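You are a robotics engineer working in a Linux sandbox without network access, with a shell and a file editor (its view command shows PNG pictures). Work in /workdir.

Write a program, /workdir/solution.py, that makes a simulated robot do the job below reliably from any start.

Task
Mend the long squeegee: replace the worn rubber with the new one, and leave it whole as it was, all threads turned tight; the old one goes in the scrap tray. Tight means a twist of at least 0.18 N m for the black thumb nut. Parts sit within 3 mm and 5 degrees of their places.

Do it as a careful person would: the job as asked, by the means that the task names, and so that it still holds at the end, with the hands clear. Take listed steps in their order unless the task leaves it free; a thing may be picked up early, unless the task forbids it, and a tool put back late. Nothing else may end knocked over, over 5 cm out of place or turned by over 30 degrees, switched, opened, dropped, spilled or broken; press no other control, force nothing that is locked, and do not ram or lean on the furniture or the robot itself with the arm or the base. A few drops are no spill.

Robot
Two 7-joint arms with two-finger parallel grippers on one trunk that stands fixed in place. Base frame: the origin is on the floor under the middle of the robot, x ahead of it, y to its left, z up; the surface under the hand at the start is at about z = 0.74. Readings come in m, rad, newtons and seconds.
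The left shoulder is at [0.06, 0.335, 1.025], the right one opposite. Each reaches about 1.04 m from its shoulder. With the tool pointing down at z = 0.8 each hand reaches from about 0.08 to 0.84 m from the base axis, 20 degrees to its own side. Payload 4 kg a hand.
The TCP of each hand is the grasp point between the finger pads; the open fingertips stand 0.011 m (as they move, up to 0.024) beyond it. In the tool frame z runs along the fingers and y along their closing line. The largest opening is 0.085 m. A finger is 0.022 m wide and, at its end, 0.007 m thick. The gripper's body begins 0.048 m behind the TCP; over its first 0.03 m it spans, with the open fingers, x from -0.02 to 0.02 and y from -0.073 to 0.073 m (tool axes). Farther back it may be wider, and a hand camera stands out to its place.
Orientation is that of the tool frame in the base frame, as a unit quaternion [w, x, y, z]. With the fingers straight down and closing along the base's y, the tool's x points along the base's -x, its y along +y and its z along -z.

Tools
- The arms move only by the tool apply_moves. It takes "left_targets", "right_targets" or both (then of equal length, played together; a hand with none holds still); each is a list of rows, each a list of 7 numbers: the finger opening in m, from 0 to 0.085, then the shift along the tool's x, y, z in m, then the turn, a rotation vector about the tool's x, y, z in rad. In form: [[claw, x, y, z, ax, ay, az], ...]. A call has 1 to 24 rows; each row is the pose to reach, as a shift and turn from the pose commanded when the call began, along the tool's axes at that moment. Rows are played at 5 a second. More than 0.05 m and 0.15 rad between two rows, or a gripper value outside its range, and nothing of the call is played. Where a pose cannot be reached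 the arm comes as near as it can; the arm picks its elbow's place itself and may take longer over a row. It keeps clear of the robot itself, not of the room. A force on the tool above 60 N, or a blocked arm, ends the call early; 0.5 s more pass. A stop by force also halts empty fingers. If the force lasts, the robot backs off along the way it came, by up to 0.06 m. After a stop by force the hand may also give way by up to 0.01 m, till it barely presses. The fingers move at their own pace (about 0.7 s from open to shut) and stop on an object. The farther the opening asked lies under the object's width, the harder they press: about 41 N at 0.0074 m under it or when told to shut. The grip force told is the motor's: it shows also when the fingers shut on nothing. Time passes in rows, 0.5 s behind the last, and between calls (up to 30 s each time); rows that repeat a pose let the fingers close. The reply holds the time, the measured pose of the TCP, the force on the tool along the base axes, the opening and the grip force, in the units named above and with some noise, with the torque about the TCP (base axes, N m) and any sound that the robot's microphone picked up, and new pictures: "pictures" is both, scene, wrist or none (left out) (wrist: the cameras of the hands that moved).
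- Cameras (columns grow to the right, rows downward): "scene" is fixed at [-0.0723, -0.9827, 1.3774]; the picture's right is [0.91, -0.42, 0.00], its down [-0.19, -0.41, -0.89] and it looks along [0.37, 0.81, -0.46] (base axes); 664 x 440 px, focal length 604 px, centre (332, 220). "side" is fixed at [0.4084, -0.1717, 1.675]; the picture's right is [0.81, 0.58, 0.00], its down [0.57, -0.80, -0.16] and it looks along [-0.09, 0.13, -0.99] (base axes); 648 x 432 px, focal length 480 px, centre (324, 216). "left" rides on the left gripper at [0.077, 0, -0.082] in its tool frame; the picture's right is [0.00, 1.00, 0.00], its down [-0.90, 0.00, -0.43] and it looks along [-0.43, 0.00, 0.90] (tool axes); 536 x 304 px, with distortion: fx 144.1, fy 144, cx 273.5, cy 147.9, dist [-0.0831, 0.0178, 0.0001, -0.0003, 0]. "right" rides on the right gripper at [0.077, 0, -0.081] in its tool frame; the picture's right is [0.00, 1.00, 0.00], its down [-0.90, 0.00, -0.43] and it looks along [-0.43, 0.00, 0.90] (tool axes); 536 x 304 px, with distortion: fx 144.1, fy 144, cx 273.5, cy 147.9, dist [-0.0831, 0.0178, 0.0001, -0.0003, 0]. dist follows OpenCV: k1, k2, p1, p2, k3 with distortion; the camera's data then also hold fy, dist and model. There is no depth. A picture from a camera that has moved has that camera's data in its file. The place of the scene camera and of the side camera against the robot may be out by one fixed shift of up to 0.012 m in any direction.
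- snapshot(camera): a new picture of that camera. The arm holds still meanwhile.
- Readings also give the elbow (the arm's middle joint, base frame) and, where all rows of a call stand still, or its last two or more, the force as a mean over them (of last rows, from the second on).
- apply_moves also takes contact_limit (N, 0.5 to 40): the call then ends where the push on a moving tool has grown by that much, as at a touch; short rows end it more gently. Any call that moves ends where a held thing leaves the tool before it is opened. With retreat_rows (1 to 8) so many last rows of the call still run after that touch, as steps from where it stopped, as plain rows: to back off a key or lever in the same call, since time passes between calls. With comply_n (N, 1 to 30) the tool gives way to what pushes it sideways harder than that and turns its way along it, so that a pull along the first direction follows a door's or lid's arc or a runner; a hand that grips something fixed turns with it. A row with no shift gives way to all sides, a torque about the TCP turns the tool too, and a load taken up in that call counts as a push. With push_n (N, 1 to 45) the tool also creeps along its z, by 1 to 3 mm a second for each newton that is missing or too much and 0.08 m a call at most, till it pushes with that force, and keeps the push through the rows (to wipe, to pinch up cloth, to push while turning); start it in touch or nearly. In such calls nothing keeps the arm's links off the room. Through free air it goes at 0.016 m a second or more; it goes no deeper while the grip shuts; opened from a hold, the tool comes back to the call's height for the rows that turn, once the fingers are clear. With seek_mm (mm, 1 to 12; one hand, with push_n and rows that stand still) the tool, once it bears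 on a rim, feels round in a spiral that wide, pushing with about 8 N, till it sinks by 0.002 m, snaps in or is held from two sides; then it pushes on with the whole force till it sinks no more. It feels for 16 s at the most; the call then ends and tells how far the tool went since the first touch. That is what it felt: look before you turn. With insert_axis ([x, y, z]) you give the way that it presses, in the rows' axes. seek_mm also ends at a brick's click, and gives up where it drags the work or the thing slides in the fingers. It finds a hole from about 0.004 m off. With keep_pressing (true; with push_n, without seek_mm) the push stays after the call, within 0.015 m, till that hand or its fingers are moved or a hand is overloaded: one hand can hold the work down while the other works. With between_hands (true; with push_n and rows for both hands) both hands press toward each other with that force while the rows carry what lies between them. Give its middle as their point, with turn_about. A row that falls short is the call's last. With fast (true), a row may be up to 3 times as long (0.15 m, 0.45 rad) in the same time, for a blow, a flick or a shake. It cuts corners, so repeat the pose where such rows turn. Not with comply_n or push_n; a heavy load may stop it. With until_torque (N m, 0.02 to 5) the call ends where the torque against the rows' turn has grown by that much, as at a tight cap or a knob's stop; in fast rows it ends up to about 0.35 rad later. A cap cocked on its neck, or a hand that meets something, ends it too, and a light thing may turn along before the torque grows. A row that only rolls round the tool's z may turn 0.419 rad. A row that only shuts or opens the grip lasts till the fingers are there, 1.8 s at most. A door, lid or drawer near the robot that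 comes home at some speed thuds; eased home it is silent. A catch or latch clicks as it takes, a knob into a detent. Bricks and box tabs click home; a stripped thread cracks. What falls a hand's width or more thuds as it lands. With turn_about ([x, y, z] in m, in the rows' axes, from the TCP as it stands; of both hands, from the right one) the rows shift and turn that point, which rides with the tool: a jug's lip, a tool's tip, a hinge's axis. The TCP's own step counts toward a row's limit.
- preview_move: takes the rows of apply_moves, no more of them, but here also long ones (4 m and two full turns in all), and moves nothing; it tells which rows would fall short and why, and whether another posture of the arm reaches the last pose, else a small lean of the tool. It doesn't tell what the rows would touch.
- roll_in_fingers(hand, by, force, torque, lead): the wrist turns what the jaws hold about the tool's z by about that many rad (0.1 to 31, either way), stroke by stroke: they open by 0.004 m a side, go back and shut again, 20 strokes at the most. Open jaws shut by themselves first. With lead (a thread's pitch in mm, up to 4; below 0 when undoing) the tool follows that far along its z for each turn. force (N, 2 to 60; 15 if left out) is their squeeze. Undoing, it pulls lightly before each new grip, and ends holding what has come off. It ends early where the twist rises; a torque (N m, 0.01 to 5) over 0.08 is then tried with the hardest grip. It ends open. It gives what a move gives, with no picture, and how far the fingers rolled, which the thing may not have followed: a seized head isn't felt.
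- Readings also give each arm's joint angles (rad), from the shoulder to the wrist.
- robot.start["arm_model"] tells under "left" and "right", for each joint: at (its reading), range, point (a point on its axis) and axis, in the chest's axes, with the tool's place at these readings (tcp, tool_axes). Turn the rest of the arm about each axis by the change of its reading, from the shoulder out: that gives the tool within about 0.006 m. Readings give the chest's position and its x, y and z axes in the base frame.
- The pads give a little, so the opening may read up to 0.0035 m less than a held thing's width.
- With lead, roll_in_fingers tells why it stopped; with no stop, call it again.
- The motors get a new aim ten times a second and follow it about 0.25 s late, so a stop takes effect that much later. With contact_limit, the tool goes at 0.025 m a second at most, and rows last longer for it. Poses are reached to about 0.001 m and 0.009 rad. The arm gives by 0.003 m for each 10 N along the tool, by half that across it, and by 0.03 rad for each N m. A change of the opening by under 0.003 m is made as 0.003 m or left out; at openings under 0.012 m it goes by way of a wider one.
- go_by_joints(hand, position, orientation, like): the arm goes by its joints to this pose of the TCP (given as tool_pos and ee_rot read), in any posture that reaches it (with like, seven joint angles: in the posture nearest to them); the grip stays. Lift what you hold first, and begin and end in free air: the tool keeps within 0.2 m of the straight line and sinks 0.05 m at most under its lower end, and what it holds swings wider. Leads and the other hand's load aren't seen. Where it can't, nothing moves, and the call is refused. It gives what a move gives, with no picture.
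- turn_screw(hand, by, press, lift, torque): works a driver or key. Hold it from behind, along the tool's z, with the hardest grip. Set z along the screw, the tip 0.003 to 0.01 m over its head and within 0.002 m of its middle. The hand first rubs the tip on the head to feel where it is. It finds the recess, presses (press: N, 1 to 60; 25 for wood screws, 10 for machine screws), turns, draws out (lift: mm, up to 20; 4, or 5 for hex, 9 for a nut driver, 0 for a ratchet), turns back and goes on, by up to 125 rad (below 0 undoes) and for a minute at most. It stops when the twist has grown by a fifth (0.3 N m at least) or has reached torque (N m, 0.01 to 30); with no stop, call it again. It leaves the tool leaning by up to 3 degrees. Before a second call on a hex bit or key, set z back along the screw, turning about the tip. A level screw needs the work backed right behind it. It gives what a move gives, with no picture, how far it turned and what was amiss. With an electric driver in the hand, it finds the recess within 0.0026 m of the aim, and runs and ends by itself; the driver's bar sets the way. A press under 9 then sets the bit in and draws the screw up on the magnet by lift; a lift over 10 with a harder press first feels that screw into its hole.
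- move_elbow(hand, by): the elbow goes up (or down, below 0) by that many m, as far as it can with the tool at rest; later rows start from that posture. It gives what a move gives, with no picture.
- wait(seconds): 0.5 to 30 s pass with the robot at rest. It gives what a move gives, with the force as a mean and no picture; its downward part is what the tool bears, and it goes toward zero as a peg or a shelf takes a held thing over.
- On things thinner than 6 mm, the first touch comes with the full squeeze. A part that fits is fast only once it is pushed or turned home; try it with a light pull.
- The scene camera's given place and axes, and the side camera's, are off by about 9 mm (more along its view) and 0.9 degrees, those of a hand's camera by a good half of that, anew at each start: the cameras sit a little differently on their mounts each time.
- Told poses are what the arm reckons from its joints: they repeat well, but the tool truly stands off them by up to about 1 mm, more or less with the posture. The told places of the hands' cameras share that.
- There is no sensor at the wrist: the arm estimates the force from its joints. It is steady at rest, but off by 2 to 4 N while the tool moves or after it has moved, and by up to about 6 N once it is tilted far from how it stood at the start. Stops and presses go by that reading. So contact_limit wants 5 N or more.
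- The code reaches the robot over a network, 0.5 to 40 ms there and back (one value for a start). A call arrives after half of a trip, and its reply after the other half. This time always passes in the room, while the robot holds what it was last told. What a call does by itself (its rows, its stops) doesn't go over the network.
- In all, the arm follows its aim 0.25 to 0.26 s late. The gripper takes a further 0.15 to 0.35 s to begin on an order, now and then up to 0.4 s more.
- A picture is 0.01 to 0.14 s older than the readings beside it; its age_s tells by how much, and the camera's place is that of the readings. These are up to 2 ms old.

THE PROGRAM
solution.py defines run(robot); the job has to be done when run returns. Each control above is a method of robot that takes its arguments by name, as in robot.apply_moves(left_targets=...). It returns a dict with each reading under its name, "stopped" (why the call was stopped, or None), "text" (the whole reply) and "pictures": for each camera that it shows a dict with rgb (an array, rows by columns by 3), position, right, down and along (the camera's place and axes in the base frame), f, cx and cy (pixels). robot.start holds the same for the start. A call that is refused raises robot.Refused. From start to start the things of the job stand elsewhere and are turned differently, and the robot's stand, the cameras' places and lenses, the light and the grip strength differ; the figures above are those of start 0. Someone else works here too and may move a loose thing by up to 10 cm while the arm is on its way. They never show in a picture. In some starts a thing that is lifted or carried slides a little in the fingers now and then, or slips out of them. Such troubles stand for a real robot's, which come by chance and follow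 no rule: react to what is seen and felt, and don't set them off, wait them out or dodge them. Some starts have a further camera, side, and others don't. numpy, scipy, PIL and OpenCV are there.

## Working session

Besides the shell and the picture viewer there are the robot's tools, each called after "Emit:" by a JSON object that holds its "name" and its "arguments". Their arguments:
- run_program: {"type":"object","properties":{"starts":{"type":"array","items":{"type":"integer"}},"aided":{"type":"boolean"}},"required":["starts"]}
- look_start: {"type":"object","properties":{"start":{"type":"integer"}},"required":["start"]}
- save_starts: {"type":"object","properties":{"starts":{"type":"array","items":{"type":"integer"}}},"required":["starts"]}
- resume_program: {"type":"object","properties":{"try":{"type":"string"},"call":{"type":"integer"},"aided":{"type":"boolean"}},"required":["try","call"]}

Start 0 reads:
clock: 0.0
left_tool_pos: [0.529, 0.1239, 0.995]
left_ee_rot: [0.001, -0.001, 1.0, 0.0]
left_force: [-0.3, 0.0, 0.2]
left_ft_torque: [0.0, -0.04, 0.0]
left_width: 0.0851
left_grasp_force: 0.1
left_joint angles: [0.08, 0.593, -0.592, 1.309, 0.328, 1.335, 2.473]
left_elbow: [0.2922, 0.3178, 1.3759]
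right_tool_pos: [0.4921, -0.2296, 0.997]
right_ee_rot: [-0.001, 0.0, 1.0, 0.0]
right_force: [0.0, 0.3, -0.2]
right_ft_torque: [-0.04, -0.01, 0.01]
right_width: 0.0851
right_grasp_force: 0.0
right_joint angles: [-0.405, 0.56, -1.018, 1.545, 0.485, 1.314, 2.47]
right_elbow: [0.2579, -0.4239, 1.3838]
chest position: [-0.0, -0.0001, 1.0249]
chest axes: [[1.0, 0.0004, 0.0], [-0.0004, 1.0, 0.0], [0.0, 0.0, 1.0]]
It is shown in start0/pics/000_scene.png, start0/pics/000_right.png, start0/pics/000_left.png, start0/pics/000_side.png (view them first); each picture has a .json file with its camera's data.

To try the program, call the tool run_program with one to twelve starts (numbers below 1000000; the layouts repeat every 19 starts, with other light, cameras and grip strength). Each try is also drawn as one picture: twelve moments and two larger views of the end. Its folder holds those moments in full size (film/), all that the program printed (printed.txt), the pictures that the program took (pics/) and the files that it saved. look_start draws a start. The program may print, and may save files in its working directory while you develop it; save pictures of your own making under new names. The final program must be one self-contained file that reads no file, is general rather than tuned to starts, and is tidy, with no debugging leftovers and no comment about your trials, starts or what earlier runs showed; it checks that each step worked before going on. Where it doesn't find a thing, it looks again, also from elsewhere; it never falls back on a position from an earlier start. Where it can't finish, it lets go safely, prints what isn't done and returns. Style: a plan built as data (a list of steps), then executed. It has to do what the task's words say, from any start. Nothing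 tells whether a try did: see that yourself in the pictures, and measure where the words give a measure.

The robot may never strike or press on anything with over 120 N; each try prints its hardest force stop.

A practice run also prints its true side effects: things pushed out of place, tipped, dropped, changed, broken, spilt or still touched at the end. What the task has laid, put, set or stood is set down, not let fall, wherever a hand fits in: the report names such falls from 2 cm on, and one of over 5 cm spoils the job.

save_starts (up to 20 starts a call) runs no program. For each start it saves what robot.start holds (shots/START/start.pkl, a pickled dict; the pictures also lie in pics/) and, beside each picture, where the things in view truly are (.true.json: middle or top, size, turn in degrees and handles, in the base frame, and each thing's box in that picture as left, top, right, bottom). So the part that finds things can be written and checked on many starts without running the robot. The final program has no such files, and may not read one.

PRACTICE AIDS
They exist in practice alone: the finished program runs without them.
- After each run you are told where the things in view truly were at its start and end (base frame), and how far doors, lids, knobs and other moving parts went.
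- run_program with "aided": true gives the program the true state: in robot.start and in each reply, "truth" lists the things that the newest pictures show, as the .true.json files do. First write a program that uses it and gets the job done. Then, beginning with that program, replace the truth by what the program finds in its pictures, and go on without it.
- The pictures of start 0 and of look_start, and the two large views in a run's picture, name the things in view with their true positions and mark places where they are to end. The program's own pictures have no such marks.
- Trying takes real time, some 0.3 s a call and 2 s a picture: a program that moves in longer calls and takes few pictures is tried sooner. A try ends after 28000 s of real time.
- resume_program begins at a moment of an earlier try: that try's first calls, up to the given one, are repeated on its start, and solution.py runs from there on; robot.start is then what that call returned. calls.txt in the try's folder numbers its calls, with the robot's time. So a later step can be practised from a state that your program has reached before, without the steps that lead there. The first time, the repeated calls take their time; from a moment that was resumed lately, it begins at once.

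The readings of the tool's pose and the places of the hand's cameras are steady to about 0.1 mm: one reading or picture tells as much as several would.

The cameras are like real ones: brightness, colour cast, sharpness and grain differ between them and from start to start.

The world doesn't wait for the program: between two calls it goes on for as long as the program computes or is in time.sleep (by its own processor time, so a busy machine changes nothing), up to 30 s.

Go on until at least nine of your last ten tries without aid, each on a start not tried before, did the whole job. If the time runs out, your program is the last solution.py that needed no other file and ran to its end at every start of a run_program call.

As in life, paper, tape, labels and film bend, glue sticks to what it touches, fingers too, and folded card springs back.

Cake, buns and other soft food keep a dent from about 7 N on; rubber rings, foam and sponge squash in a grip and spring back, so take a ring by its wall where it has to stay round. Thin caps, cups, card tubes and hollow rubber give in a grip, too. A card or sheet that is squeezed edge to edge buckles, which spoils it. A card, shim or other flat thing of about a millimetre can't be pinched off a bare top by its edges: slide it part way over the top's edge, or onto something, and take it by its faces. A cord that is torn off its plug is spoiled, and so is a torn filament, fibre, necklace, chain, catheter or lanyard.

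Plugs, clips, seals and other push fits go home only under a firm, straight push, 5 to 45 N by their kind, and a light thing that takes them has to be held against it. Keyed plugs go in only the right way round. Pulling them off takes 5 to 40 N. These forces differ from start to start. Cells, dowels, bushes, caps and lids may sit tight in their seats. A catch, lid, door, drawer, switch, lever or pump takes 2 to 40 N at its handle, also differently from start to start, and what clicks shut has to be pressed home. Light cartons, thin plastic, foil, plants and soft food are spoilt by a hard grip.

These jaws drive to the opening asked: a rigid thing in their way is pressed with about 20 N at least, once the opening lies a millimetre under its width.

```bash
cd /workdir; ls -laR . | head -60; cat start0/pics/*.json; nproc; free -g; python3 -c "import cv2, scipy, numpy; print(cv2.__version__, scipy.__version__, numpy.__version__)"; pip list 2>/dev/null
```

```text
.:
total 16
drwxr-xr-x  4 agent agent 4096 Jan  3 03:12 .
drwxr-xr-x 22 root  root  4096 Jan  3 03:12 ..
drwxr-xr-x  2 agent agent 4096 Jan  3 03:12 pics
drwxr-xr-x  3 agent agent 4096 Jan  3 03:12 start0

./pics:
total 8
drwxr-xr-x 2 agent agent 4096 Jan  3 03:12 .
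drwxr-xr-x 4 agent agent 4096 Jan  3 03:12 ..

./start0:
total 12
drwxr-xr-x 3 agent agent 4096 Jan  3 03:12 .
drwxr-xr-x 4 agent agent 4096 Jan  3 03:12 ..
drwxr-xr-x 2 agent agent 4096 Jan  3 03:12 pics

./start0/pics:
total 1520
drwxr-xr-x 2 agent agent   4096 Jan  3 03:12 .
drwxr-xr-x 3 agent agent   4096 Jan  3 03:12 ..
-rw-r--r-- 1 agent agent    274 Jan  1  1970 000_left.json
-rw-r--r-- 1 agent agent 257259 Jan  1  1970 000_left.png
-rw-r--r-- 1 agent agent    277 Jan  1  1970 000_right.json
-rw-r--r-- 1 agent agent 255839 Jan  1  1970 000_right.png
-rw-r--r-- 1 agent agent    200 Jan  1  1970 000_scene.json
-rw-r--r-- 1 agent agent 527685 Jan  1  1970 000_scene.png
-rw-r--r-- 1 agent agent    196 Jan  1  1970 000_side.json
-rw-r--r-- 1 agent agent 484732 Jan  1  1970 000_side.png
{"position": [0.4516, 0.1234, 1.0763], "right": [-0.0006, 1.0, 0.0003], "down": [0.9024, 0.0004, 0.4308], "along": [0.4308, 0.0005, -0.9024], "f": 144.1, "cx": 273.5, "cy": 147.9, "fy": 144.0, "dist": [-0.0831, 0.0178, 0.0001, -0.0003, 0], "model": "radial", "age_s": 0.033}{"position": [0.4152, -0.2292, 1.0791], "right": [-0.0003, 1.0, -0.0002], "down": [0.9038, 0.0004, 0.4279], "along": [0.4279, -0.0001, -0.9038], "f": 144.1, "cx": 273.5, "cy": 147.9, "fy": 144.0, "dist": [-0.0831, 0.0178, 0.0001, -0.0003, 0], "model": "radial", "age_s": 0.039}{"position": [-0.0723, -0.9827, 1.3774], "right": [0.9082, -0.4184, 0.0], "down": [-0.1907, -0.4139, -0.8901], "along": [0.3725, 0.8084, -0.4557], "f": 604.4, "cx": 332.0, "cy": 220.0, "age_s": 0.082}{"position": [0.4084, -0.1717, 1.675], "right": [0.8133, 0.5818, 0.0], "down": [0.5744, -0.8031, -0.1586], "along": [-0.0923, 0.129, -0.9873], "f": 479.6, "cx": 324.0, "cy": 216.0, "age_s": 0.099}2
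               total        used        free      shared  buff/cache   available
Mem:               3           0           3           0           0           3
Swap:              0           0           0
4.12.0 1.16.1 2.3.5
```

View /workdir/start0/pics/000_scene.png

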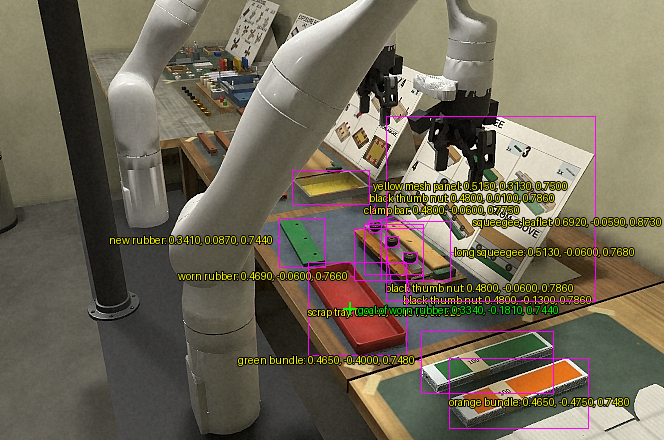

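View /workdir/start0/pics/000_side.png

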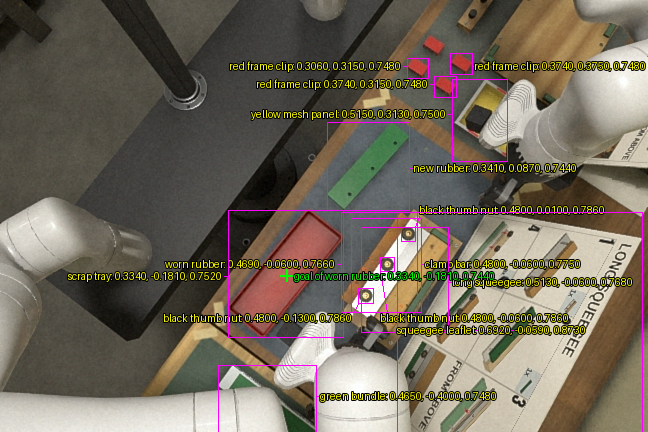

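View /workdir/start0/pics/000_left.png

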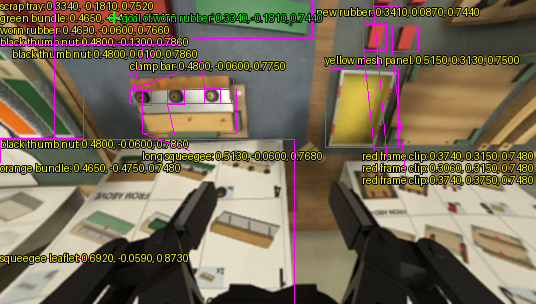

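View /workdir/start0/pics/000_right.png

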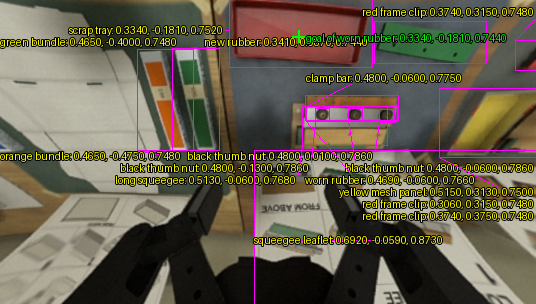

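Emit:
{"name": "save_starts", "arguments": {"starts": [0,1,2,3,4,5,6,7,8,9,10,11,12,13,14,15,16,17,18]}}

```text
shots/0: start.pkl, pics/000_scene.true.json, pics/000_right.true.json, pics/000_left.true.json, pics/000_side.true.json
shots/1: start.pkl, pics/000_scene.true.json, pics/000_right.true.json, pics/000_left.true.json, pics/000_side.true.json
shots/2: start.pkl, pics/000_scene.true.json, pics/000_right.true.json, pics/000_left.true.json, pics/000_side.true.json
shots/3: start.pkl, pics/000_scene.true.json, pics/000_right.true.json, pics/000_left.true.json, pics/000_side.true.json
shots/4: start.pkl, pics/000_scene.true.json, pics/000_right.true.json, pics/000_left.true.json, pics/000_side.true.json
shots/5: start.pkl, pics/000_scene.true.json, pics/000_right.true.json, pics/000_left.true.json, pics/000_side.true.json
shots/6: start.pkl, pics/000_scene.true.json, pics/000_right.true.json, pics/000_left.true.json, pics/000_side.true.json
shots/7: start.pkl, pics/000_scene.true.json, pics/000_right.true.json, pics/000_left.true.json, pics/000_side.true.json
shots/8: start.pkl, pics/000_scene.true.json, pics/000_right.true.json, pics/000_left.true.json, pics/000_side.true.json
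shots/9: start.pkl, pics/000_scene.true.json, pics/000_right.true.json, pics/000_left.true.json, pics/000_side.true.json
shots/10: start.pkl, pics/000_scene.true.json, pics/000_right.true.json, pics/000_left.true.json, pics/000_side.true.json
shots/11: start.pkl, pics/000_scene.true.json, pics/000_right.true.json, pics/000_left.true.json, pics/000_side.true.json
shots/12: start.pkl, pics/000_scene.true.json, pics/000_right.true.json, pics/000_left.true.json, pics/000_side.true.json
shots/13: start.pkl, pics/000_scene.true.json, pics/000_right.true.json, pics/000_left.true.json, pics/000_side.true.json
shots/14: start.pkl, pics/000_scene.true.json, pics/000_right.true.json, pics/000_left.true.json, pics/000_side.true.json
shots/15: start.pkl, pics/000_scene.true.json, pics/000_right.true.json, pics/000_left.true.json, pics/000_side.true.json
shots/16: start.pkl, pics/000_scene.true.json, pics/000_right.true.json, pics/000_left.true.json, pics/000_side.true.json
shots/17: start.pkl, pics/000_scene.true.json, pics/000_right.true.json, pics/000_left.true.json, pics/000_side.true.json
shots/18: start.pkl, pics/000_scene.true.json, pics/000_right.true.json, pics/000_left.true.json, pics/000_side.true.json
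```

```bash
cd /workdir; ls shots/0 shots/0/pics; cat shots/0/pics/000_side.true.json; echo; python3 -c "
import pickle
d=pickle.load(open('shots/0/start.pkl','rb'))
for k,v in d.items():
    if k=='pictures':
        for c,p in v.items(): print(c,{a:(b if a!='rgb' else b.shape) for a,b in p.items()})
    else: print(k,repr(v))
"; ls shots/*/pics/*side.png
```

```text
shots/0:
pics
start.pkl

shots/0/pics:
000_left.json
000_left.png
000_left.true.json
000_right.json
000_right.png
000_right.true.json
000_scene.json
000_scene.png
000_scene.true.json
000_side.json
000_side.png
000_side.true.json
{"time_s": 0.0, "things": [{"name": "new rubber", "centre": [0.341, 0.087, 0.744], "size": [0.2, 0.046, 0.009], "yaw": -96.0, "tilt": 0, "foot_top_z": [0.74, 0.749], "box": [327, 122, 409, 210]}, {"name": "clamp bar", "centre": [0.48, -0.06, 0.775], "size": [0.2, 0.022, 0.008], "yaw": -90.0, "tilt": 0, "foot_top_z": [0.771, 0.779], "box": [351, 218, 421, 312]}, {"name": "black thumb nut", "centre": [0.48, 0.01, 0.786], "size": [0.026, 0.026, 0.015], "yaw": -90.0, "tilt": 0, "foot_top_z": [0.779, 0.794], "box": [401, 227, 415, 241]}, {"name": "black thumb nut", "centre": [0.48, -0.06, 0.786], "size": [0.026, 0.026, 0.015], "yaw": -90.0, "tilt": 0, "foot_top_z": [0.779, 0.794], "box": [380, 257, 394, 271]}, {"name": "black thumb nut", "centre": [0.48, -0.13, 0.786], "size": [0.026, 0.026, 0.015], "yaw": -90.0, "tilt": 0, "foot_top_z": [0.779, 0.794], "box": [358, 288, 373, 303]}, {"name": "worn rubber", "centre": [0.469, -0.06, 0.766], "size": [0.2, 0.046, 0.009], "yaw": -90.0, "tilt": 0, "foot_top_z": [0.762, 0.771], "box": [341, 212, 417, 312]}, {"name": "scrap", "top": [0.334, -0.181, 0.744], "size": [0.239, 0.084], "yaw": -93.0}, {"name": "long squeegee", "centre": [0.513, -0.06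, 0.768], "size": [0.2, 0.09, 0.039], "yaw": -90.0, "tilt": 0, "foot_top_z": [0.749, 0.788], "box": [361, 227, 448, 332]}, {"name": "squeegee leaflet", "centre": [0.692, -0.059, 0.873], "size": [0.42, 0.193, 0.265], "yaw": -87.0, "tilt": 0, "foot_top_z": [0.74, 1.005], "box": [397, 212, 642, 432]}, {"name": "scrap tray", "centre": [0.334, -0.181, 0.752], "size": [0.245, 0.09, 0.025], "yaw": -93.0, "tilt": 0, "foot_top_z": [0.74, 0.765], "box": [228, 210, 343, 337]}, {"name": "green bundle", "centre": [0.465, -0.4, 0.748], "size": [0.222, 0.044, 0.016], "yaw": 0.0, "tilt": 0, "foot_top_z": [0.74, 0.756], "box": [218, 365, 316, 432]}, {"name": "yellow mesh panel", "centre": [0.515, 0.313, 0.75], "size": [0.164, 0.114, 0.02], "yaw": 0.0, "tilt": 0, "foot_top_z": [0.74, 0.76], "box": [452, 79, 507, 161]}, {"name": "red frame clip", "centre": [0.374, 0.315, 0.748], "size": [0.024, 0.036, 0.015], "yaw": -90.0, "tilt": 0, "foot_top_z": [0.74, 0.755], "box": [434, 76, 456, 97]}, {"name": "orange bundle", "centre": [0.465, -0.475, 0.748], "size": [0.222, 0.044, 0.016], "yaw": 0.0, "tilt": 0, "foot_top_z": [0.74, 0.756]}, {"name": "red frame clip", "centre": [0.306, 0.315, 0.748], "size": [0.024, 0.036, 0.015], "yaw": -90.0, "tilt": 0, "foot_top_z": [0.74, 0.755], "box": [407, 58, 428, 78]}, {"name": "red frame clip", "centre": [0.374, 0.375, 0.748], "size": [0.024, 0.036, 0.015], "yaw": -90.0, "tilt": 0, "foot_top_z": [0.74, 0.755], "box": [450, 53, 472, 74]}]}
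stopped None
text 'clock: 0.0\nleft_tool_pos: [0.529, 0.1239, 0.995]\nleft_ee_rot: [0.001, -0.001, 1.0, 0.0]\nleft_force: [-0.3, 0.0, 0.2]\nleft_ft_torque: [0.0, -0.04, 0.0]\nleft_width: 0.0851\nleft_grasp_force: 0.1\nleft_joint angles: [0.08, 0.593, -0.592, 1.309, 0.328, 1.335, 2.473]\nleft_elbow: [0.2922, 0.3178, 1.3759]\nright_tool_pos: [0.4921, -0.2296, 0.997]\nright_ee_rot: [-0.001, 0.0, 1.0, 0.0]\nright_force: [0.0, 0.3, -0.2]\nright_ft_torque: [-0.04, -0.01, 0.01]\nright_width: 0.0851\nright_grasp_force: 0.0\nright_joint angles: [-0.405, 0.56, -1.018, 1.545, 0.485, 1.314, 2.47]\nright_elbow: [0.2579, -0.4239, 1.3838]\nchest position: [-0.0, -0.0001, 1.0249]\nchest axes: [[1.0, 0.0004, 0.0], [-0.0004, 1.0, 0.0], [0.0, 0.0, 1.0]]'
clock 0.0
left_tool_pos [0.529, 0.1239, 0.995]
left_ee_rot [0.001, -0.001, 1.0, 0.0]
left_force [-0.3, 0.0, 0.2]
left_ft_torque [0.0, -0.04, 0.0]
left_width 0.0851
left_grasp_force 0.1
left_joint angles [0.08, 0.593, -0.592, 1.309, 0.328, 1.335, 2.473]
left_elbow [0.2922, 0.3178, 1.3759]
right_tool_pos [0.4921, -0.2296, 0.997]
right_ee_rot [-0.001, 0.0, 1.0, 0.0]
right_force [0.0, 0.3, -0.2]
right_ft_torque [-0.04, -0.01, 0.01]
right_width 0.0851
right_grasp_force 0.0
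right_joint angles [-0.405, 0.56, -1.018, 1.545, 0.485, 1.314, 2.47]
right_elbow [0.2579, -0.4239, 1.3838]
chest position [-0.0, -0.0001, 1.0249]
chest axes [[1.0, 0.0004, 0.0], [-0.0004, 1.0, 0.0], [0.0, 0.0, 1.0]]
scene {'position': array([-0.0723, -0.9827,  1.3774]), 'right': array([ 0.9082, -0.4184,  0.    ]), 'down': array([-0.1907, -0.4139, -0.8901]), 'along': array([ 0.3725,  0.8084, -0.4557]), 'f': 604.4, 'cx': 332.0, 'cy': 220.0, 'age_s': 0.082, 'rgb': (440, 664, 3)}
right {'position': array([ 0.4152, -0.2292,  1.0791]), 'right': array([-3.e-04,  1.e+00, -2.e-04]), 'down': array([9.038e-01, 4.000e-04, 4.279e-01]), 'along': array([ 4.279e-01, -1.000e-04, -9.038e-01]), 'f': 144.1, 'cx': 273.5, 'cy': 147.9, 'fy': 144.0, 'dist': array([-0.0831,  0.0178,  0.0001, -0.0003,  0.    ]), 'model': 'radial', 'age_s': 0.039, 'rgb': (304, 536, 3)}
left {'position': array([0.4516, 0.1234, 1.0763]), 'right': array([-6.e-04,  1.e+00,  3.e-04]), 'down': array([9.024e-01, 4.000e-04, 4.308e-01]), 'along': array([ 4.308e-01,  5.000e-04, -9.024e-01]), 'f': 144.1, 'cx': 273.5, 'cy': 147.9, 'fy': 144.0, 'dist': array([-0.0831,  0.0178,  0.0001, -0.0003,  0.    ]), 'model': 'radial', 'age_s': 0.033, 'rgb': (304, 536, 3)}
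side {'position': array([ 0.4084, -0.1717,  1.675 ]), 'right': array([0.8133, 0.5818, 0.    ]), 'down': array([ 0.5744, -0.8031, -0.1586]), 'along': array([-0.0923,  0.129 , -0.9873]), 'f': 479.6, 'cx': 324.0, 'cy': 216.0, 'age_s': 0.099, 'rgb': (432, 648, 3)}
arm_model {'left': {'at': [0.07976, 0.59341, -0.59184, 1.3083, 0.32742, 1.335, 2.474], 'range': [[-3.05433, 3.05433], [-2.19911, 2.19911], [-3.05433, 3.05433], [0.03491, 2.53073], [-3.05433, 3.05433], [-2.04204, 2.04204], [-3.05433, 3.05433]], 'point': [[0.06, 0.33, -0.1284], [0.0604, 0.3354, 0.0], [0.1782, 0.3323, 0.1744], [0.2921, 0.3179, 0.3508], [0.448, 0.1875, 0.3042], [0.5288, 0.1237, 0.2795], [0.5289, 0.1236, 0.1121]], 'axis': [[0.0, 0.0, -1.0], [0.0797, 0.9968, 0.0], [0.5574, -0.0446, 0.8291], [0.5271, 0.7905, -0.3119], [0.7641, -0.6015, -0.2331], [0.6187, 0.7856, 0.0009], [0.0011, 0.0003, -1.0]], 'slides': [False, False, False, False, False, False, False], 'tcp': [0.5291, 0.1236, -0.03], 'tool_axes': [[-1.0, -0.0005, -0.0011], [-0.0005, 1.0, 0.0003], [0.0011, 0.0003, -1.0]]}, 'right': {'at': [-0.40474, 0.56008, -1.0184, 1.54444, 0.4859, 1.31353, 2.47016], 'range': [[-3.05433, 3.05433], [-2.19911, 2.19911], [-3.05433, 3.05433], [0.03491, 2.53073], [-3.05433, 3.05433], [-2.04204, 2.04204], [-3.05433, 3.05433]], 'point': [[0.06, -0.33, -0.1284], [0.0579, -0.3349, 0.0], [0.1581, -0.3848, 0.1782], [0.2579, -0.424, 0.3593], [0.4127, -0.2937, 0.3088], [0.4928, -0.2298, 0.2817], [0.4923, -0.2297, 0.1142]], 'axis': [[0.0, 0.0, 1.0], [0.3939, 0.9192, 0.0], [-0.4883, 0.2093, -0.8472], [-0.4562, 0.7664, 0.4523], [-0.7565, -0.6016, 0.2563], [-0.6222, 0.7829, 0.001], [0.0022, 0.0004, 1.0]], 'slides': [False, False, False, False, False, False, False], 'tcp': [0.492, -0.2298, -0.0278], 'tool_axes': [[-1.0, -0.0001, 0.0022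], [-0.0001, 1.0, -0.0004], [-0.0022, -0.0004, -1.0]]}}
shots/0/pics/000_side.png
shots/1/pics/000_side.png
shots/10/pics/000_side.png
shots/11/pics/000_side.png
shots/12/pics/000_side.png
shots/13/pics/000_side.png
shots/14/pics/000_side.png
shots/15/pics/000_side.png
shots/16/pics/000_side.png
shots/17/pics/000_side.png
shots/18/pics/000_side.png
shots/2/pics/000_side.png
shots/3/pics/000_side.png
shots/4/pics/000_side.png
shots/5/pics/000_side.png
shots/6/pics/000_side.png
shots/7/pics/000_side.png
shots/8/pics/000_side.png
shots/9/pics/000_side.png
```

```bash
cd /workdir; cat > tr.py <<'E'
import json,glob,pickle
def truth(s):
    th=[]
    for f in sorted(glob.glob(f'shots/{s}/pics/*.true.json')):
        for t in json.load(open(f))['things']:
            key=(t['name'],tuple(t.get('centre',t.get('top'))))
            if key not in [(a['name'],tuple(a.get('centre',a.get('top')))) for a in th]: th.append(t)
    return th
if __name__=='__main__':
  for s in range(19):
    d=pickle.load(open(f'shots/{s}/start.pkl','rb'))
    print('==',s,d['left_tool_pos'],d['right_tool_pos'],d['chest position'],d['scene']['position'],d['side']['position'] if 'side' in d else None, d['left']['f'],d['left']['rgb'].shape)
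    oth=[]
    for t in sorted(truth(s),key=lambda t:t['name']):
        if any(k in t['name'] for k in ['rubber','clamp','nut','squeegee','scrap tray']):
            print('   ',t['name'],t.get('centre'),t['size'],t['yaw'],t.get('foot_top_z'))
        else: oth.append(t['name'])
    print('    other',set(oth))
E
python3 tr.py
```

```text
Traceback (most recent call last):
  File "/workdir/tr.py", line 12, in <module>
    print('==',s,d['left_tool_pos'],d['right_tool_pos'],d['chest position'],d['scene']['position'],d['side']['position'] if 'side' in d else None, d['left']['f'],d['left']['rgb'].shape)
                                                                            ~^^^^^^^^^
KeyError: 'scene'
```

```bash
cd /workdir; sed -i "s/d\['scene'\]/d['pictures']['scene']/; s/d\['side'\]\['position'\] if 'side' in d/d['pictures']['side']['position'] if 'side' in d['pictures']/; s/d\['left'\]/d['pictures']['left']/g" tr.py; python3 tr.py
```

```text
== 0 [0.529, 0.1239, 0.995] [0.4921, -0.2296, 0.997] [-0.0, -0.0001, 1.0249] [-0.0723 -0.9827  1.3774] [ 0.4084 -0.1717  1.675 ] 144.1 (304, 536, 3)
    black thumb nut [0.48, 0.01, 0.786] [0.026, 0.026, 0.015] -90.0 [0.779, 0.794]
    black thumb nut [0.48, -0.06, 0.786] [0.026, 0.026, 0.015] -90.0 [0.779, 0.794]
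    black thumb nut [0.48, -0.13, 0.786] [0.026, 0.026, 0.015] -90.0 [0.779, 0.794]
    clamp bar [0.48, -0.06, 0.775] [0.2, 0.022, 0.008] -90.0 [0.771, 0.779]
    long squeegee [0.513, -0.06, 0.768] [0.2, 0.09, 0.039] -90.0 [0.749, 0.788]
    new rubber [0.341, 0.087, 0.744] [0.2, 0.046, 0.009] -96.0 [0.74, 0.749]
    scrap tray [0.334, -0.181, 0.752] [0.245, 0.09, 0.025] -93.0 [0.74, 0.765]
    squeegee leaflet [0.692, -0.059, 0.873] [0.42, 0.193, 0.265] -87.0 [0.74, 1.005]
    worn rubber [0.469, -0.06, 0.766] [0.2, 0.046, 0.009] -90.0 [0.762, 0.771]
    other {'red frame clip', 'green bundle', 'orange bundle', 'scrap', 'yellow mesh panel'}
== 1 [0.5059, 0.1991, 0.9912] [0.4039, -0.2181, 1.0921] [-0.0001, -0.0003, 1.0248] [ 0.0435 -0.7112  1.2532] [0.1185 0.0173 1.704 ] 144.1 (304, 536, 3)
    black thumb nut [0.48, 0.01, 0.786] [0.026, 0.026, 0.015] -90.0 [0.779, 0.794]
    black thumb nut [0.48, -0.06, 0.786] [0.026, 0.026, 0.015] -90.0 [0.779, 0.794]
    black thumb nut [0.48, -0.13, 0.786] [0.026, 0.026, 0.015] -90.0 [0.779, 0.794]
    clamp bar [0.48, -0.06, 0.775] [0.2, 0.022, 0.008] -90.0 [0.771, 0.779]
    long squeegee [0.513, -0.06, 0.768] [0.2, 0.09, 0.039] -90.0 [0.749, 0.788]
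    new rubber [0.351, 0.142, 0.744] [0.2, 0.046, 0.009] 115.0 [0.74, 0.749]
    scrap tray [0.336, -0.185, 0.752] [0.245, 0.09, 0.025] -100.0 [0.74, 0.765]
    squeegee leaflet [0.716, 0.055, 0.873] [0.42, 0.193, 0.265] -92.0 [0.74, 1.005]
    worn rubber [0.469, -0.06, 0.766] [0.2, 0.046, 0.009] -90.0 [0.762, 0.771]
    other {'yellow mesh panel', 'corner pin', 'red frame clip', 'scrap'}
== 2 [0.4536, 0.0784, 1.0537] [0.4961, -0.353, 1.0702] [0.0001, -0.0001, 1.0247] [ 0.1244 -1.1719  1.3452] [ 0.129  -0.0624  1.7048] 144.1 (304, 536, 3)
    black thumb nut [0.43, -0.04, 0.786] [0.026, 0.026, 0.015] -90.0 [0.779, 0.794]
    black thumb nut [0.43, -0.11, 0.786] [0.026, 0.026, 0.015] -90.0 [0.779, 0.794]
    black thumb nut [0.43, -0.18, 0.786] [0.026, 0.026, 0.015] -90.0 [0.779, 0.794]
    clamp bar [0.43, -0.11, 0.775] [0.2, 0.022, 0.008] -90.0 [0.771, 0.779]
    long squeegee [0.463, -0.11, 0.768] [0.2, 0.09, 0.039] -90.0 [0.749, 0.788]
    new rubber [0.358, 0.095, 0.744] [0.2, 0.046, 0.009] 2.0 [0.74, 0.749]
    squeegee leaflet [0.706, -0.136, 0.873] [0.42, 0.193, 0.265] -86.0 [0.74, 1.005]
    worn rubber [0.419, -0.11, 0.766] [0.2, 0.046, 0.009] -90.0 [0.762, 0.771]
    other {'yellow mesh panel', 'red frame clip', 'white sample box left back ear', 'green bundle', 'orange bundle', 'scrap'}
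== 3 [0.4467, 0.1087, 1.093] [0.4078, -0.3593, 1.0833] [-0.0, -0.0001, 1.0248] [ 0.0096 -0.7869  1.0442] [ 0.2014 -0.2106  1.6866] 144.1 (304, 536, 3)
    black thumb nut [0.48, -0.04, 0.786] [0.026, 0.026, 0.015] -90.0 [0.779, 0.794]
    black thumb nut [0.48, -0.11, 0.786] [0.026, 0.026, 0.015] -90.0 [0.779, 0.794]
    black thumb nut [0.48, -0.18, 0.786] [0.026, 0.026, 0.015] -90.0 [0.779, 0.794]
    clamp bar [0.48, -0.11, 0.775] [0.2, 0.022, 0.008] -90.0 [0.771, 0.779]
    long squeegee [0.513, -0.11, 0.768] [0.2, 0.09, 0.039] -90.0 [0.749, 0.788]
    new rubber [0.376, 0.055, 0.744] [0.2, 0.046, 0.009] -121.0 [0.74, 0.749]
    scrap tray [0.355, -0.244, 0.752] [0.245, 0.09, 0.025] -94.0 [0.74, 0.765]
    worn rubber [0.469, -0.11, 0.766] [0.2, 0.046, 0.009] -90.0 [0.762, 0.771]
    other {'yellow mesh panel', 'red frame clip', 'white sample box left front ear', 'green bundle', 'orange bundle', 'scrap'}
== 4 [0.485, 0.2446, 1.0603] [0.493, -0.2288, 1.0674] [0.0002, -0.0001, 1.0249] [ 0.1895 -0.7508  1.1897] [0.041  0.04   2.0567] 144.1 (304, 536, 3)
    black thumb nut [0.43, 0.06, 0.786] [0.026, 0.026, 0.015] -90.0 [0.779, 0.794]
    black thumb nut [0.43, -0.01, 0.786] [0.026, 0.026, 0.015] -90.0 [0.779, 0.794]
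    black thumb nut [0.43, -0.08, 0.786] [0.026, 0.026, 0.015] -90.0 [0.779, 0.794]
    clamp bar [0.43, -0.01, 0.775] [0.2, 0.022, 0.008] -90.0 [0.771, 0.779]
    long squeegee [0.463, -0.01, 0.768] [0.2, 0.09, 0.039] -90.0 [0.749, 0.788]
    new rubber [0.409, 0.2, 0.744] [0.2, 0.046, 0.009] -164.0 [0.74, 0.749]
    scrap tray [0.285, -0.109, 0.752] [0.245, 0.09, 0.025] -87.0 [0.74, 0.765]
    squeegee leaflet [0.705, -0.043, 0.873] [0.42, 0.193, 0.265] -82.0 [0.74, 1.005]
    worn rubber [0.419, -0.01, 0.766] [0.2, 0.046, 0.009] -90.0 [0.762, 0.771]
    other {'red frame clip', 'green bundle', 'orange bundle', 'scrap', 'yellow mesh panel'}
== 5 [0.4289, 0.1649, 1.0545] [0.4723, -0.2694, 1.0703] [0.0, 0.0001, 1.0249] [ 0.1697 -0.731   1.1596] [ 0.3311 -0.0409  1.7078] 144.1 (304, 536, 3)
    black thumb nut [0.48, 0.01, 0.786] [0.026, 0.026, 0.015] -90.0 [0.779, 0.794]
    black thumb nut [0.48, -0.06, 0.786] [0.026, 0.026, 0.015] -90.0 [0.779, 0.794]
    black thumb nut [0.48, -0.13, 0.786] [0.026, 0.026, 0.015] -90.0 [0.779, 0.794]
    clamp bar [0.48, -0.06, 0.775] [0.2, 0.022, 0.008] -90.0 [0.771, 0.779]
    long squeegee [0.513, -0.06, 0.768] [0.2, 0.09, 0.039] -90.0 [0.749, 0.788]
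    new rubber [0.381, 0.149, 0.744] [0.2, 0.046, 0.009] 96.0 [0.74, 0.749]
    scrap tray [0.359, -0.159, 0.752] [0.245, 0.09, 0.025] -84.0 [0.74, 0.765]
    worn rubber [0.469, -0.06, 0.766] [0.2, 0.046, 0.009] -90.0 [0.762, 0.771]
    other {'red frame clip', 'green bundle', 'orange bundle', 'scrap', 'yellow mesh panel'}
== 6 [0.442, 0.1269, 1.0805] [0.4802, -0.2538, 1.0663] [-0.0001, 0.0, 1.0247] [0.4051 0.7839 1.0744] [0.2346 0.0069 1.7164] 144.1 (304, 536, 3)
    black thumb nut [0.48, 0.01, 0.786] [0.026, 0.026, 0.015] -90.0 [0.779, 0.794]
    black thumb nut [0.48, -0.06, 0.786] [0.026, 0.026, 0.015] -90.0 [0.779, 0.794]
    black thumb nut [0.48, -0.13, 0.786] [0.026, 0.026, 0.015] -90.0 [0.779, 0.794]
    clamp bar [0.48, -0.06, 0.775] [0.2, 0.022, 0.008] -90.0 [0.771, 0.779]
    long squeegee [0.513, -0.06, 0.768] [0.2, 0.09, 0.039] -90.0 [0.749, 0.788]
    new rubber [0.367, 0.177, 0.744] [0.2, 0.046, 0.009] 80.0 [0.74, 0.749]
    scrap tray [0.346, -0.17, 0.752] [0.245, 0.09, 0.025] -74.0 [0.74, 0.765]
    squeegee leaflet [0.737, -0.073, 0.873] [0.42, 0.193, 0.265] -108.0 [0.74, 1.005]
    worn rubber [0.469, -0.06, 0.766] [0.2, 0.046, 0.009] -90.0 [0.762, 0.771]
    other {'red frame clip', 'green bundle', 'orange bundle', 'scrap', 'yellow mesh panel'}
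== 7 [0.4351, 0.1504, 1.1008] [0.5078, -0.1926, 1.0496] [-0.0, -0.0001, 1.0248] [ 0.0547 -0.6887  1.1157] [ 0.1681 -0.1351  1.6665] 144.1 (304, 536, 3)
    black thumb nut [0.43, 0.06, 0.786] [0.026, 0.026, 0.015] -90.0 [0.779, 0.794]
    black thumb nut [0.43, -0.01, 0.786] [0.026, 0.026, 0.015] -90.0 [0.779, 0.794]
    black thumb nut [0.43, -0.08, 0.786] [0.026, 0.026, 0.015] -90.0 [0.779, 0.794]
    clamp bar [0.43, -0.01, 0.775] [0.2, 0.022, 0.008] -90.0 [0.771, 0.779]
    long squeegee [0.463, -0.01, 0.768] [0.2, 0.09, 0.039] -90.0 [0.749, 0.788]
    new rubber [0.307, 0.178, 0.744] [0.2, 0.046, 0.009] -86.0 [0.74, 0.749]
    scrap tray [0.307, -0.148, 0.752] [0.245, 0.09, 0.025] -90.0 [0.74, 0.765]
    squeegee leaflet [0.677, 0.008, 0.873] [0.42, 0.193, 0.265] -96.0 [0.74, 1.005]
    worn rubber [0.419, -0.01, 0.766] [0.2, 0.046, 0.009] -90.0 [0.762, 0.771]
    other {'yellow mesh panel', 'red frame clip', 'white sample box left back ear', 'green bundle', 'orange bundle', 'scrap'}
== 8 [0.5076, 0.1936, 1.0036] [0.4844, -0.2451, 1.0056] [0.0001, -0.0002, 1.0248] [ 0.0379 -0.6719  1.0823] [ 0.1727 -0.1466  1.6478] 144.1 (304, 536, 3)
    black thumb nut [0.53, 0.06, 0.786] [0.026, 0.026, 0.015] -90.0 [0.779, 0.794]
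    black thumb nut [0.53, -0.01, 0.786] [0.026, 0.026, 0.015] -90.0 [0.779, 0.794]
    black thumb nut [0.53, -0.08, 0.786] [0.026, 0.026, 0.015] -90.0 [0.779, 0.794]
    clamp bar [0.53, -0.01, 0.775] [0.2, 0.022, 0.008] -90.0 [0.771, 0.779]
    long squeegee [0.563, -0.01, 0.768] [0.2, 0.09, 0.039] -90.0 [0.749, 0.788]
    new rubber [0.417, 0.129, 0.744] [0.2, 0.046, 0.009] 129.0 [0.74, 0.749]
    scrap tray [0.387, -0.132, 0.752] [0.245, 0.09, 0.025] -98.0 [0.74, 0.765]
    squeegee leaflet [0.768, -0.007, 0.873] [0.42, 0.193, 0.265] -82.0 [0.74, 1.005]
    worn rubber [0.519, -0.01, 0.766] [0.2, 0.046, 0.009] -90.0 [0.762, 0.771]
    other {'red frame clip', 'green bundle', 'orange bundle', 'scrap', 'yellow mesh panel'}
== 9 [0.4411, 0.1301, 1.0649] [0.4993, -0.2152, 1.0302] [-0.0001, 0.0001, 1.0249] [ 0.2949 -0.7337  1.1972] [ 0.2509 -0.0253  1.6769] 144.1 (304, 536, 3)
    black thumb nut [0.53, 0.06, 0.786] [0.026, 0.026, 0.015] -90.0 [0.779, 0.794]
    black thumb nut [0.53, -0.01, 0.786] [0.026, 0.026, 0.015] -90.0 [0.779, 0.794]
    black thumb nut [0.53, -0.08, 0.786] [0.026, 0.026, 0.015] -90.0 [0.779, 0.794]
    clamp bar [0.53, -0.01, 0.775] [0.2, 0.022, 0.008] -90.0 [0.771, 0.779]
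    long squeegee [0.563, -0.01, 0.768] [0.2, 0.09, 0.039] -90.0 [0.749, 0.788]
    new rubber [0.37, 0.104, 0.744] [0.2, 0.046, 0.009] 97.0 [0.74, 0.749]
    scrap tray [0.396, -0.14, 0.752] [0.245, 0.09, 0.025] -90.0 [0.74, 0.765]
    squeegee leaflet [0.748, 0.02, 0.873] [0.42, 0.193, 0.265] -84.0 [0.74, 1.005]
    worn rubber [0.519, -0.01, 0.766] [0.2, 0.046, 0.009] -90.0 [0.762, 0.771]
    other {'yellow mesh panel', 'red frame clip', 'green bundle', 'orange bundle', 'white sample box left side', 'scrap'}
== 10 [0.4328, 0.1531, 1.0749] [0.4162, -0.1958, 1.0747] [0.0001, -0.0, 1.025] [0.3716 0.7642 1.2178] [ 0.1669 -0.0472  1.7142] 144.1 (304, 536, 3)
    black thumb nut [0.43, 0.06, 0.786] [0.026, 0.026, 0.015] -90.0 [0.779, 0.794]
    black thumb nut [0.43, -0.01, 0.786] [0.026, 0.026, 0.015] -90.0 [0.779, 0.794]
    black thumb nut [0.43, -0.08, 0.786] [0.026, 0.026, 0.015] -90.0 [0.779, 0.794]
    clamp bar [0.43, -0.01, 0.775] [0.2, 0.022, 0.008] -90.0 [0.771, 0.779]
    long squeegee [0.463, -0.01, 0.768] [0.2, 0.09, 0.039] -90.0 [0.749, 0.788]
    new rubber [0.319, 0.148, 0.744] [0.2, 0.046, 0.009] 79.0 [0.74, 0.749]
    scrap tray [0.299, -0.106, 0.752] [0.245, 0.09, 0.025] -101.0 [0.74, 0.765]
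    squeegee leaflet [0.717, 0.043, 0.873] [0.42, 0.193, 0.265] -100.0 [0.74, 1.005]
    worn rubber [0.419, -0.01, 0.766] [0.2, 0.046, 0.009] -90.0 [0.762, 0.771]
    other {'red frame clip', 'green bundle', 'orange bundle', 'scrap', 'yellow mesh panel'}
== 11 [0.4305, 0.1614, 1.0963] [0.5057, -0.2853, 1.0297] [0.0001, 0.0, 1.0248] [ 0.0023 -0.6574  1.196 ] [ 0.2589 -0.0536  1.7021] 144.1 (304, 536, 3)
    black thumb nut [0.53, 0.01, 0.786] [0.026, 0.026, 0.015] -90.0 [0.779, 0.794]
    black thumb nut [0.53, -0.06, 0.786] [0.026, 0.026, 0.015] -90.0 [0.779, 0.794]
    black thumb nut [0.53, -0.13, 0.786] [0.026, 0.026, 0.015] -90.0 [0.779, 0.794]
    clamp bar [0.53, -0.06, 0.775] [0.2, 0.022, 0.008] -90.0 [0.771, 0.779]
    long squeegee [0.563, -0.06, 0.768] [0.2, 0.09, 0.039] -90.0 [0.749, 0.788]
    new rubber [0.399, 0.131, 0.744] [0.2, 0.046, 0.009] -129.0 [0.74, 0.749]
    scrap tray [0.385, -0.151, 0.752] [0.245, 0.09, 0.025] -81.0 [0.74, 0.765]
    worn rubber [0.519, -0.06, 0.766] [0.2, 0.046, 0.009] -90.0 [0.762, 0.771]
    other {'yellow mesh panel', 'red frame clip', 'white sample box left front ear', 'green bundle', 'orange bundle', 'white sample box left side', 'scrap'}
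== 12 [0.4877, 0.2393, 1.0098] [0.4788, -0.258, 1.0664] [-0.0001, 0.0002, 1.025] [0.2477 0.7634 1.043 ] [ 0.1485 -0.0475  1.6615] 144.1 (304, 536, 3)
    black thumb nut [0.48, 0.06, 0.786] [0.026, 0.026, 0.015] -90.0 [0.779, 0.794]
    black thumb nut [0.48, -0.01, 0.786] [0.026, 0.026, 0.015] -90.0 [0.779, 0.794]
    black thumb nut [0.48, -0.08, 0.786] [0.026, 0.026, 0.015] -90.0 [0.779, 0.794]
    clamp bar [0.48, -0.01, 0.775] [0.2, 0.022, 0.008] -90.0 [0.771, 0.779]
    long squeegee [0.513, -0.01, 0.768] [0.2, 0.09, 0.039] -90.0 [0.749, 0.788]
    new rubber [0.418, 0.194, 0.744] [0.2, 0.046, 0.009] 47.0 [0.74, 0.749]
    scrap tray [0.338, -0.131, 0.752] [0.245, 0.09, 0.025] -76.0 [0.74, 0.765]
    worn rubber [0.469, -0.01, 0.766] [0.2, 0.046, 0.009] -90.0 [0.762, 0.771]
    other {'red frame clip', 'green bundle', 'orange bundle', 'scrap', 'yellow mesh panel'}
== 13 [0.5244, 0.1422, 0.9917] [0.4491, -0.3062, 1.0506] [0.0, 0.0, 1.0248] [ 0.2302 -0.819   1.1639] [ 0.2106 -0.0838  1.6848] 144.1 (304, 536, 3)
    black thumb nut [0.48, -0.04, 0.786] [0.026, 0.026, 0.015] -90.0 [0.779, 0.794]
    black thumb nut [0.48, -0.11, 0.786] [0.026, 0.026, 0.015] -90.0 [0.779, 0.794]
    black thumb nut [0.48, -0.18, 0.786] [0.026, 0.026, 0.015] -90.0 [0.779, 0.794]
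    clamp bar [0.48, -0.11, 0.775] [0.2, 0.022, 0.008] -90.0 [0.771, 0.779]
    long squeegee [0.513, -0.11, 0.768] [0.2, 0.09, 0.039] -90.0 [0.749, 0.788]
    new rubber [0.383, 0.059, 0.744] [0.2, 0.046, 0.009] -90.0 [0.74, 0.749]
    scrap tray [0.364, -0.228, 0.752] [0.245, 0.09, 0.025] -89.0 [0.74, 0.765]
    squeegee leaflet [0.758, -0.085, 0.873] [0.42, 0.193, 0.265] -94.0 [0.74, 1.005]
    worn rubber [0.469, -0.11, 0.766] [0.2, 0.046, 0.009] -90.0 [0.762, 0.771]
    other {'yellow mesh panel', 'scrap', 'red frame clip', 'green bundle'}
== 14 [0.4518, 0.3698, 1.026] [0.3734, -0.0466, 1.0857] [-0.0001, 0.0001, 1.0248] [0.1201 0.822  1.2312] [0.2055 0.1911 1.7213] 144.1 (304, 536, 3)
    black thumb nut [0.43, 0.16, 0.786] [0.026, 0.026, 0.015] -90.0 [0.779, 0.794]
    black thumb nut [0.43, 0.09, 0.786] [0.026, 0.026, 0.015] -90.0 [0.779, 0.794]
    black thumb nut [0.43, 0.02, 0.786] [0.026, 0.026, 0.015] -90.0 [0.779, 0.794]
    clamp bar [0.43, 0.09, 0.775] [0.2, 0.022, 0.008] -90.0 [0.771, 0.779]
    long squeegee [0.463, 0.09, 0.768] [0.2, 0.09, 0.039] -90.0 [0.749, 0.788]
    new rubber [0.327, 0.255, 0.744] [0.2, 0.046, 0.009] -97.0 [0.74, 0.749]
    scrap tray [0.289, -0.034, 0.752] [0.245, 0.09, 0.025] -102.0 [0.74, 0.765]
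    worn rubber [0.419, 0.09, 0.766] [0.2, 0.046, 0.009] -90.0 [0.762, 0.771]
    other {'red frame clip', 'green bundle', 'corner pin', 'scrap', 'yellow mesh panel'}
== 15 [0.4297, 0.1648, 1.0976] [0.469, -0.2753, 1.0879] [0.0, 0.0, 1.025] [ 0.147  -0.7019  1.2364] [ 0.2697 -0.2088  1.6718] 144.1 (304, 536, 3)
    black thumb nut [0.48, 0.01, 0.786] [0.026, 0.026, 0.015] -90.0 [0.779, 0.794]
    black thumb nut [0.48, -0.06, 0.786] [0.026, 0.026, 0.015] -90.0 [0.779, 0.794]
    black thumb nut [0.48, -0.13, 0.786] [0.026, 0.026, 0.015] -90.0 [0.779, 0.794]
    clamp bar [0.48, -0.06, 0.775] [0.2, 0.022, 0.008] -90.0 [0.771, 0.779]
    long squeegee [0.513, -0.06, 0.768] [0.2, 0.09, 0.039] -90.0 [0.749, 0.788]
    new rubber [0.351, 0.151, 0.744] [0.2, 0.046, 0.009] -70.0 [0.74, 0.749]
    scrap tray [0.364, -0.194, 0.752] [0.245, 0.09, 0.025] -85.0 [0.74, 0.765]
    worn rubber [0.469, -0.06, 0.766] [0.2, 0.046, 0.009] -90.0 [0.762, 0.771]
    other {'red frame clip', 'green bundle', 'orange bundle', 'scrap', 'yellow mesh panel'}
== 16 [0.5254, 0.1399, 1.0005] [0.5417, -0.3149, 0.9959] [0.0001, 0.0001, 1.0248] [0.1995 0.6893 1.1476] [ 0.2338 -0.0724  1.7088] 144.1 (304, 536, 3)
    black thumb nut [0.48, 0.01, 0.786] [0.026, 0.026, 0.015] -90.0 [0.779, 0.794]
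    black thumb nut [0.48, -0.06, 0.786] [0.026, 0.026, 0.015] -90.0 [0.779, 0.794]
    black thumb nut [0.48, -0.13, 0.786] [0.026, 0.026, 0.015] -90.0 [0.779, 0.794]
    clamp bar [0.48, -0.06, 0.775] [0.2, 0.022, 0.008] -90.0 [0.771, 0.779]
    long squeegee [0.513, -0.06, 0.768] [0.2, 0.09, 0.039] -90.0 [0.749, 0.788]
    new rubber [0.453, 0.161, 0.744] [0.2, 0.046, 0.009] 166.0 [0.74, 0.749]
    scrap tray [0.336, -0.141, 0.752] [0.245, 0.09, 0.025] -102.0 [0.74, 0.765]
    squeegee leaflet [0.733, -0.027, 0.873] [0.42, 0.193, 0.265] -97.0 [0.74, 1.005]
    worn rubber [0.469, -0.06, 0.766] [0.2, 0.046, 0.009] -90.0 [0.762, 0.771]
    other {'yellow mesh panel', 'red frame clip', 'white sample box left back ear', 'green bundle', 'orange bundle', 'white sample box left side', 'scrap'}
== 17 [0.5257, 0.1379, 1.0116] [0.5414, -0.3163, 1.0015] [0.0001, -0.0002, 1.0246] [ 0.2617 -0.8067  1.1031] [0.1783 0.0294 1.6953] 144.1 (304, 536, 3)
    black thumb nut [0.43, 0.01, 0.786] [0.026, 0.026, 0.015] -90.0 [0.779, 0.794]
    black thumb nut [0.43, -0.06, 0.786] [0.026, 0.026, 0.015] -90.0 [0.779, 0.794]
    black thumb nut [0.43, -0.13, 0.786] [0.026, 0.026, 0.015] -90.0 [0.779, 0.794]
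    clamp bar [0.43, -0.06, 0.775] [0.2, 0.022, 0.008] -90.0 [0.771, 0.779]
    long squeegee [0.463, -0.06, 0.768] [0.2, 0.09, 0.039] -90.0 [0.749, 0.788]
    new rubber [0.327, 0.125, 0.744] [0.2, 0.046, 0.009] 83.0 [0.74, 0.749]
    scrap tray [0.301, -0.191, 0.752] [0.245, 0.09, 0.025] -97.0 [0.74, 0.765]
    squeegee leaflet [0.677, -0.006, 0.873] [0.42, 0.193, 0.265] -86.0 [0.74, 1.005]
    worn rubber [0.419, -0.06, 0.766] [0.2, 0.046, 0.009] -90.0 [0.762, 0.771]
    other {'yellow mesh panel', 'red frame clip', 'white sample box left back ear', 'green bundle', 'orange bundle', 'white sample box left lid wing', 'scrap'}
== 18 [0.442, 0.1275, 1.0737] [0.4154, -0.1988, 1.0775] [0.0, 0.0002, 1.0248] [0.2169 0.7545 1.1277] [ 0.2615 -0.0453  1.6997] 144.1 (304, 536, 3)
    black thumb nut [0.48, 0.01, 0.786] [0.026, 0.026, 0.015] -90.0 [0.779, 0.794]
    black thumb nut [0.48, -0.06, 0.786] [0.026, 0.026, 0.015] -90.0 [0.779, 0.794]
    black thumb nut [0.48, -0.13, 0.786] [0.026, 0.026, 0.015] -90.0 [0.779, 0.794]
    clamp bar [0.48, -0.06, 0.775] [0.2, 0.022, 0.008] -90.0 [0.771, 0.779]
    long squeegee [0.513, -0.06, 0.768] [0.2, 0.09, 0.039] -90.0 [0.749, 0.788]
    new rubber [0.341, 0.16, 0.744] [0.2, 0.046, 0.009] 89.0 [0.74, 0.749]
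    scrap tray [0.329, -0.114, 0.752] [0.245, 0.09, 0.025] -91.0 [0.74, 0.765]
    squeegee leaflet [0.734, -0.012, 0.873] [0.42, 0.193, 0.265] -91.0 [0.74, 1.005]
    worn rubber [0.469, -0.06, 0.766] [0.2, 0.046, 0.009] -90.0 [0.762, 0.771]
    other {'yellow mesh panel', 'scrap', 'red frame clip', 'green bundle'}
```

```bash
cd /workdir; mkdir -p v; cat > mont.py <<'E'
import sys,cv2,numpy as np
def mont(files,out,cols=2,scale=1.0,crop=None):
    ims=[]
    for f in files:
        im=cv2.imread(f) if isinstance(f,str) else f
        if crop: im=im[crop[1]:crop[3],crop[0]:crop[2]]
        im=cv2.resize(im,None,fx=scale,fy=scale,interpolation=cv2.INTER_CUBIC)
        if isinstance(f,str): cv2.putText(im,'/'.join(f.split('/')[-3:]),(3,12),0,0.4,(0,255,255),1)
        ims.append(im)
    h=max(i.shape[0] for i in ims);w=max(i.shape[1] for i in ims)
    rows=(len(ims)+cols-1)//cols
    o=np.zeros((h*rows,w*cols,3),np.uint8)
    for k,i in enumerate(ims): o[k//cols*h:k//cols*h+i.shape[0],k%cols*w:k%cols*w+i.shape[1]]=i
    cv2.imwrite(out,o)
if __name__=='__main__':
    mont(sys.argv[4:],sys.argv[1],int(sys.argv[2]),float(sys.argv[3]))
E
python3 mont.py v/a.png 3 1 shots/{0,1,2,4,6,8,9,14,16}/pics/000_side.png; python3 mont.py v/b.png 3 1 shots/{0,1,2,4,6,8,9,14,16}/pics/000_scene.png
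python3 -c "
from mont import *
mont(['shots/0/pics/000_scene.png'],'v/c.png',1,4,(260,100,620,380))"
```

```text
(no output)
```

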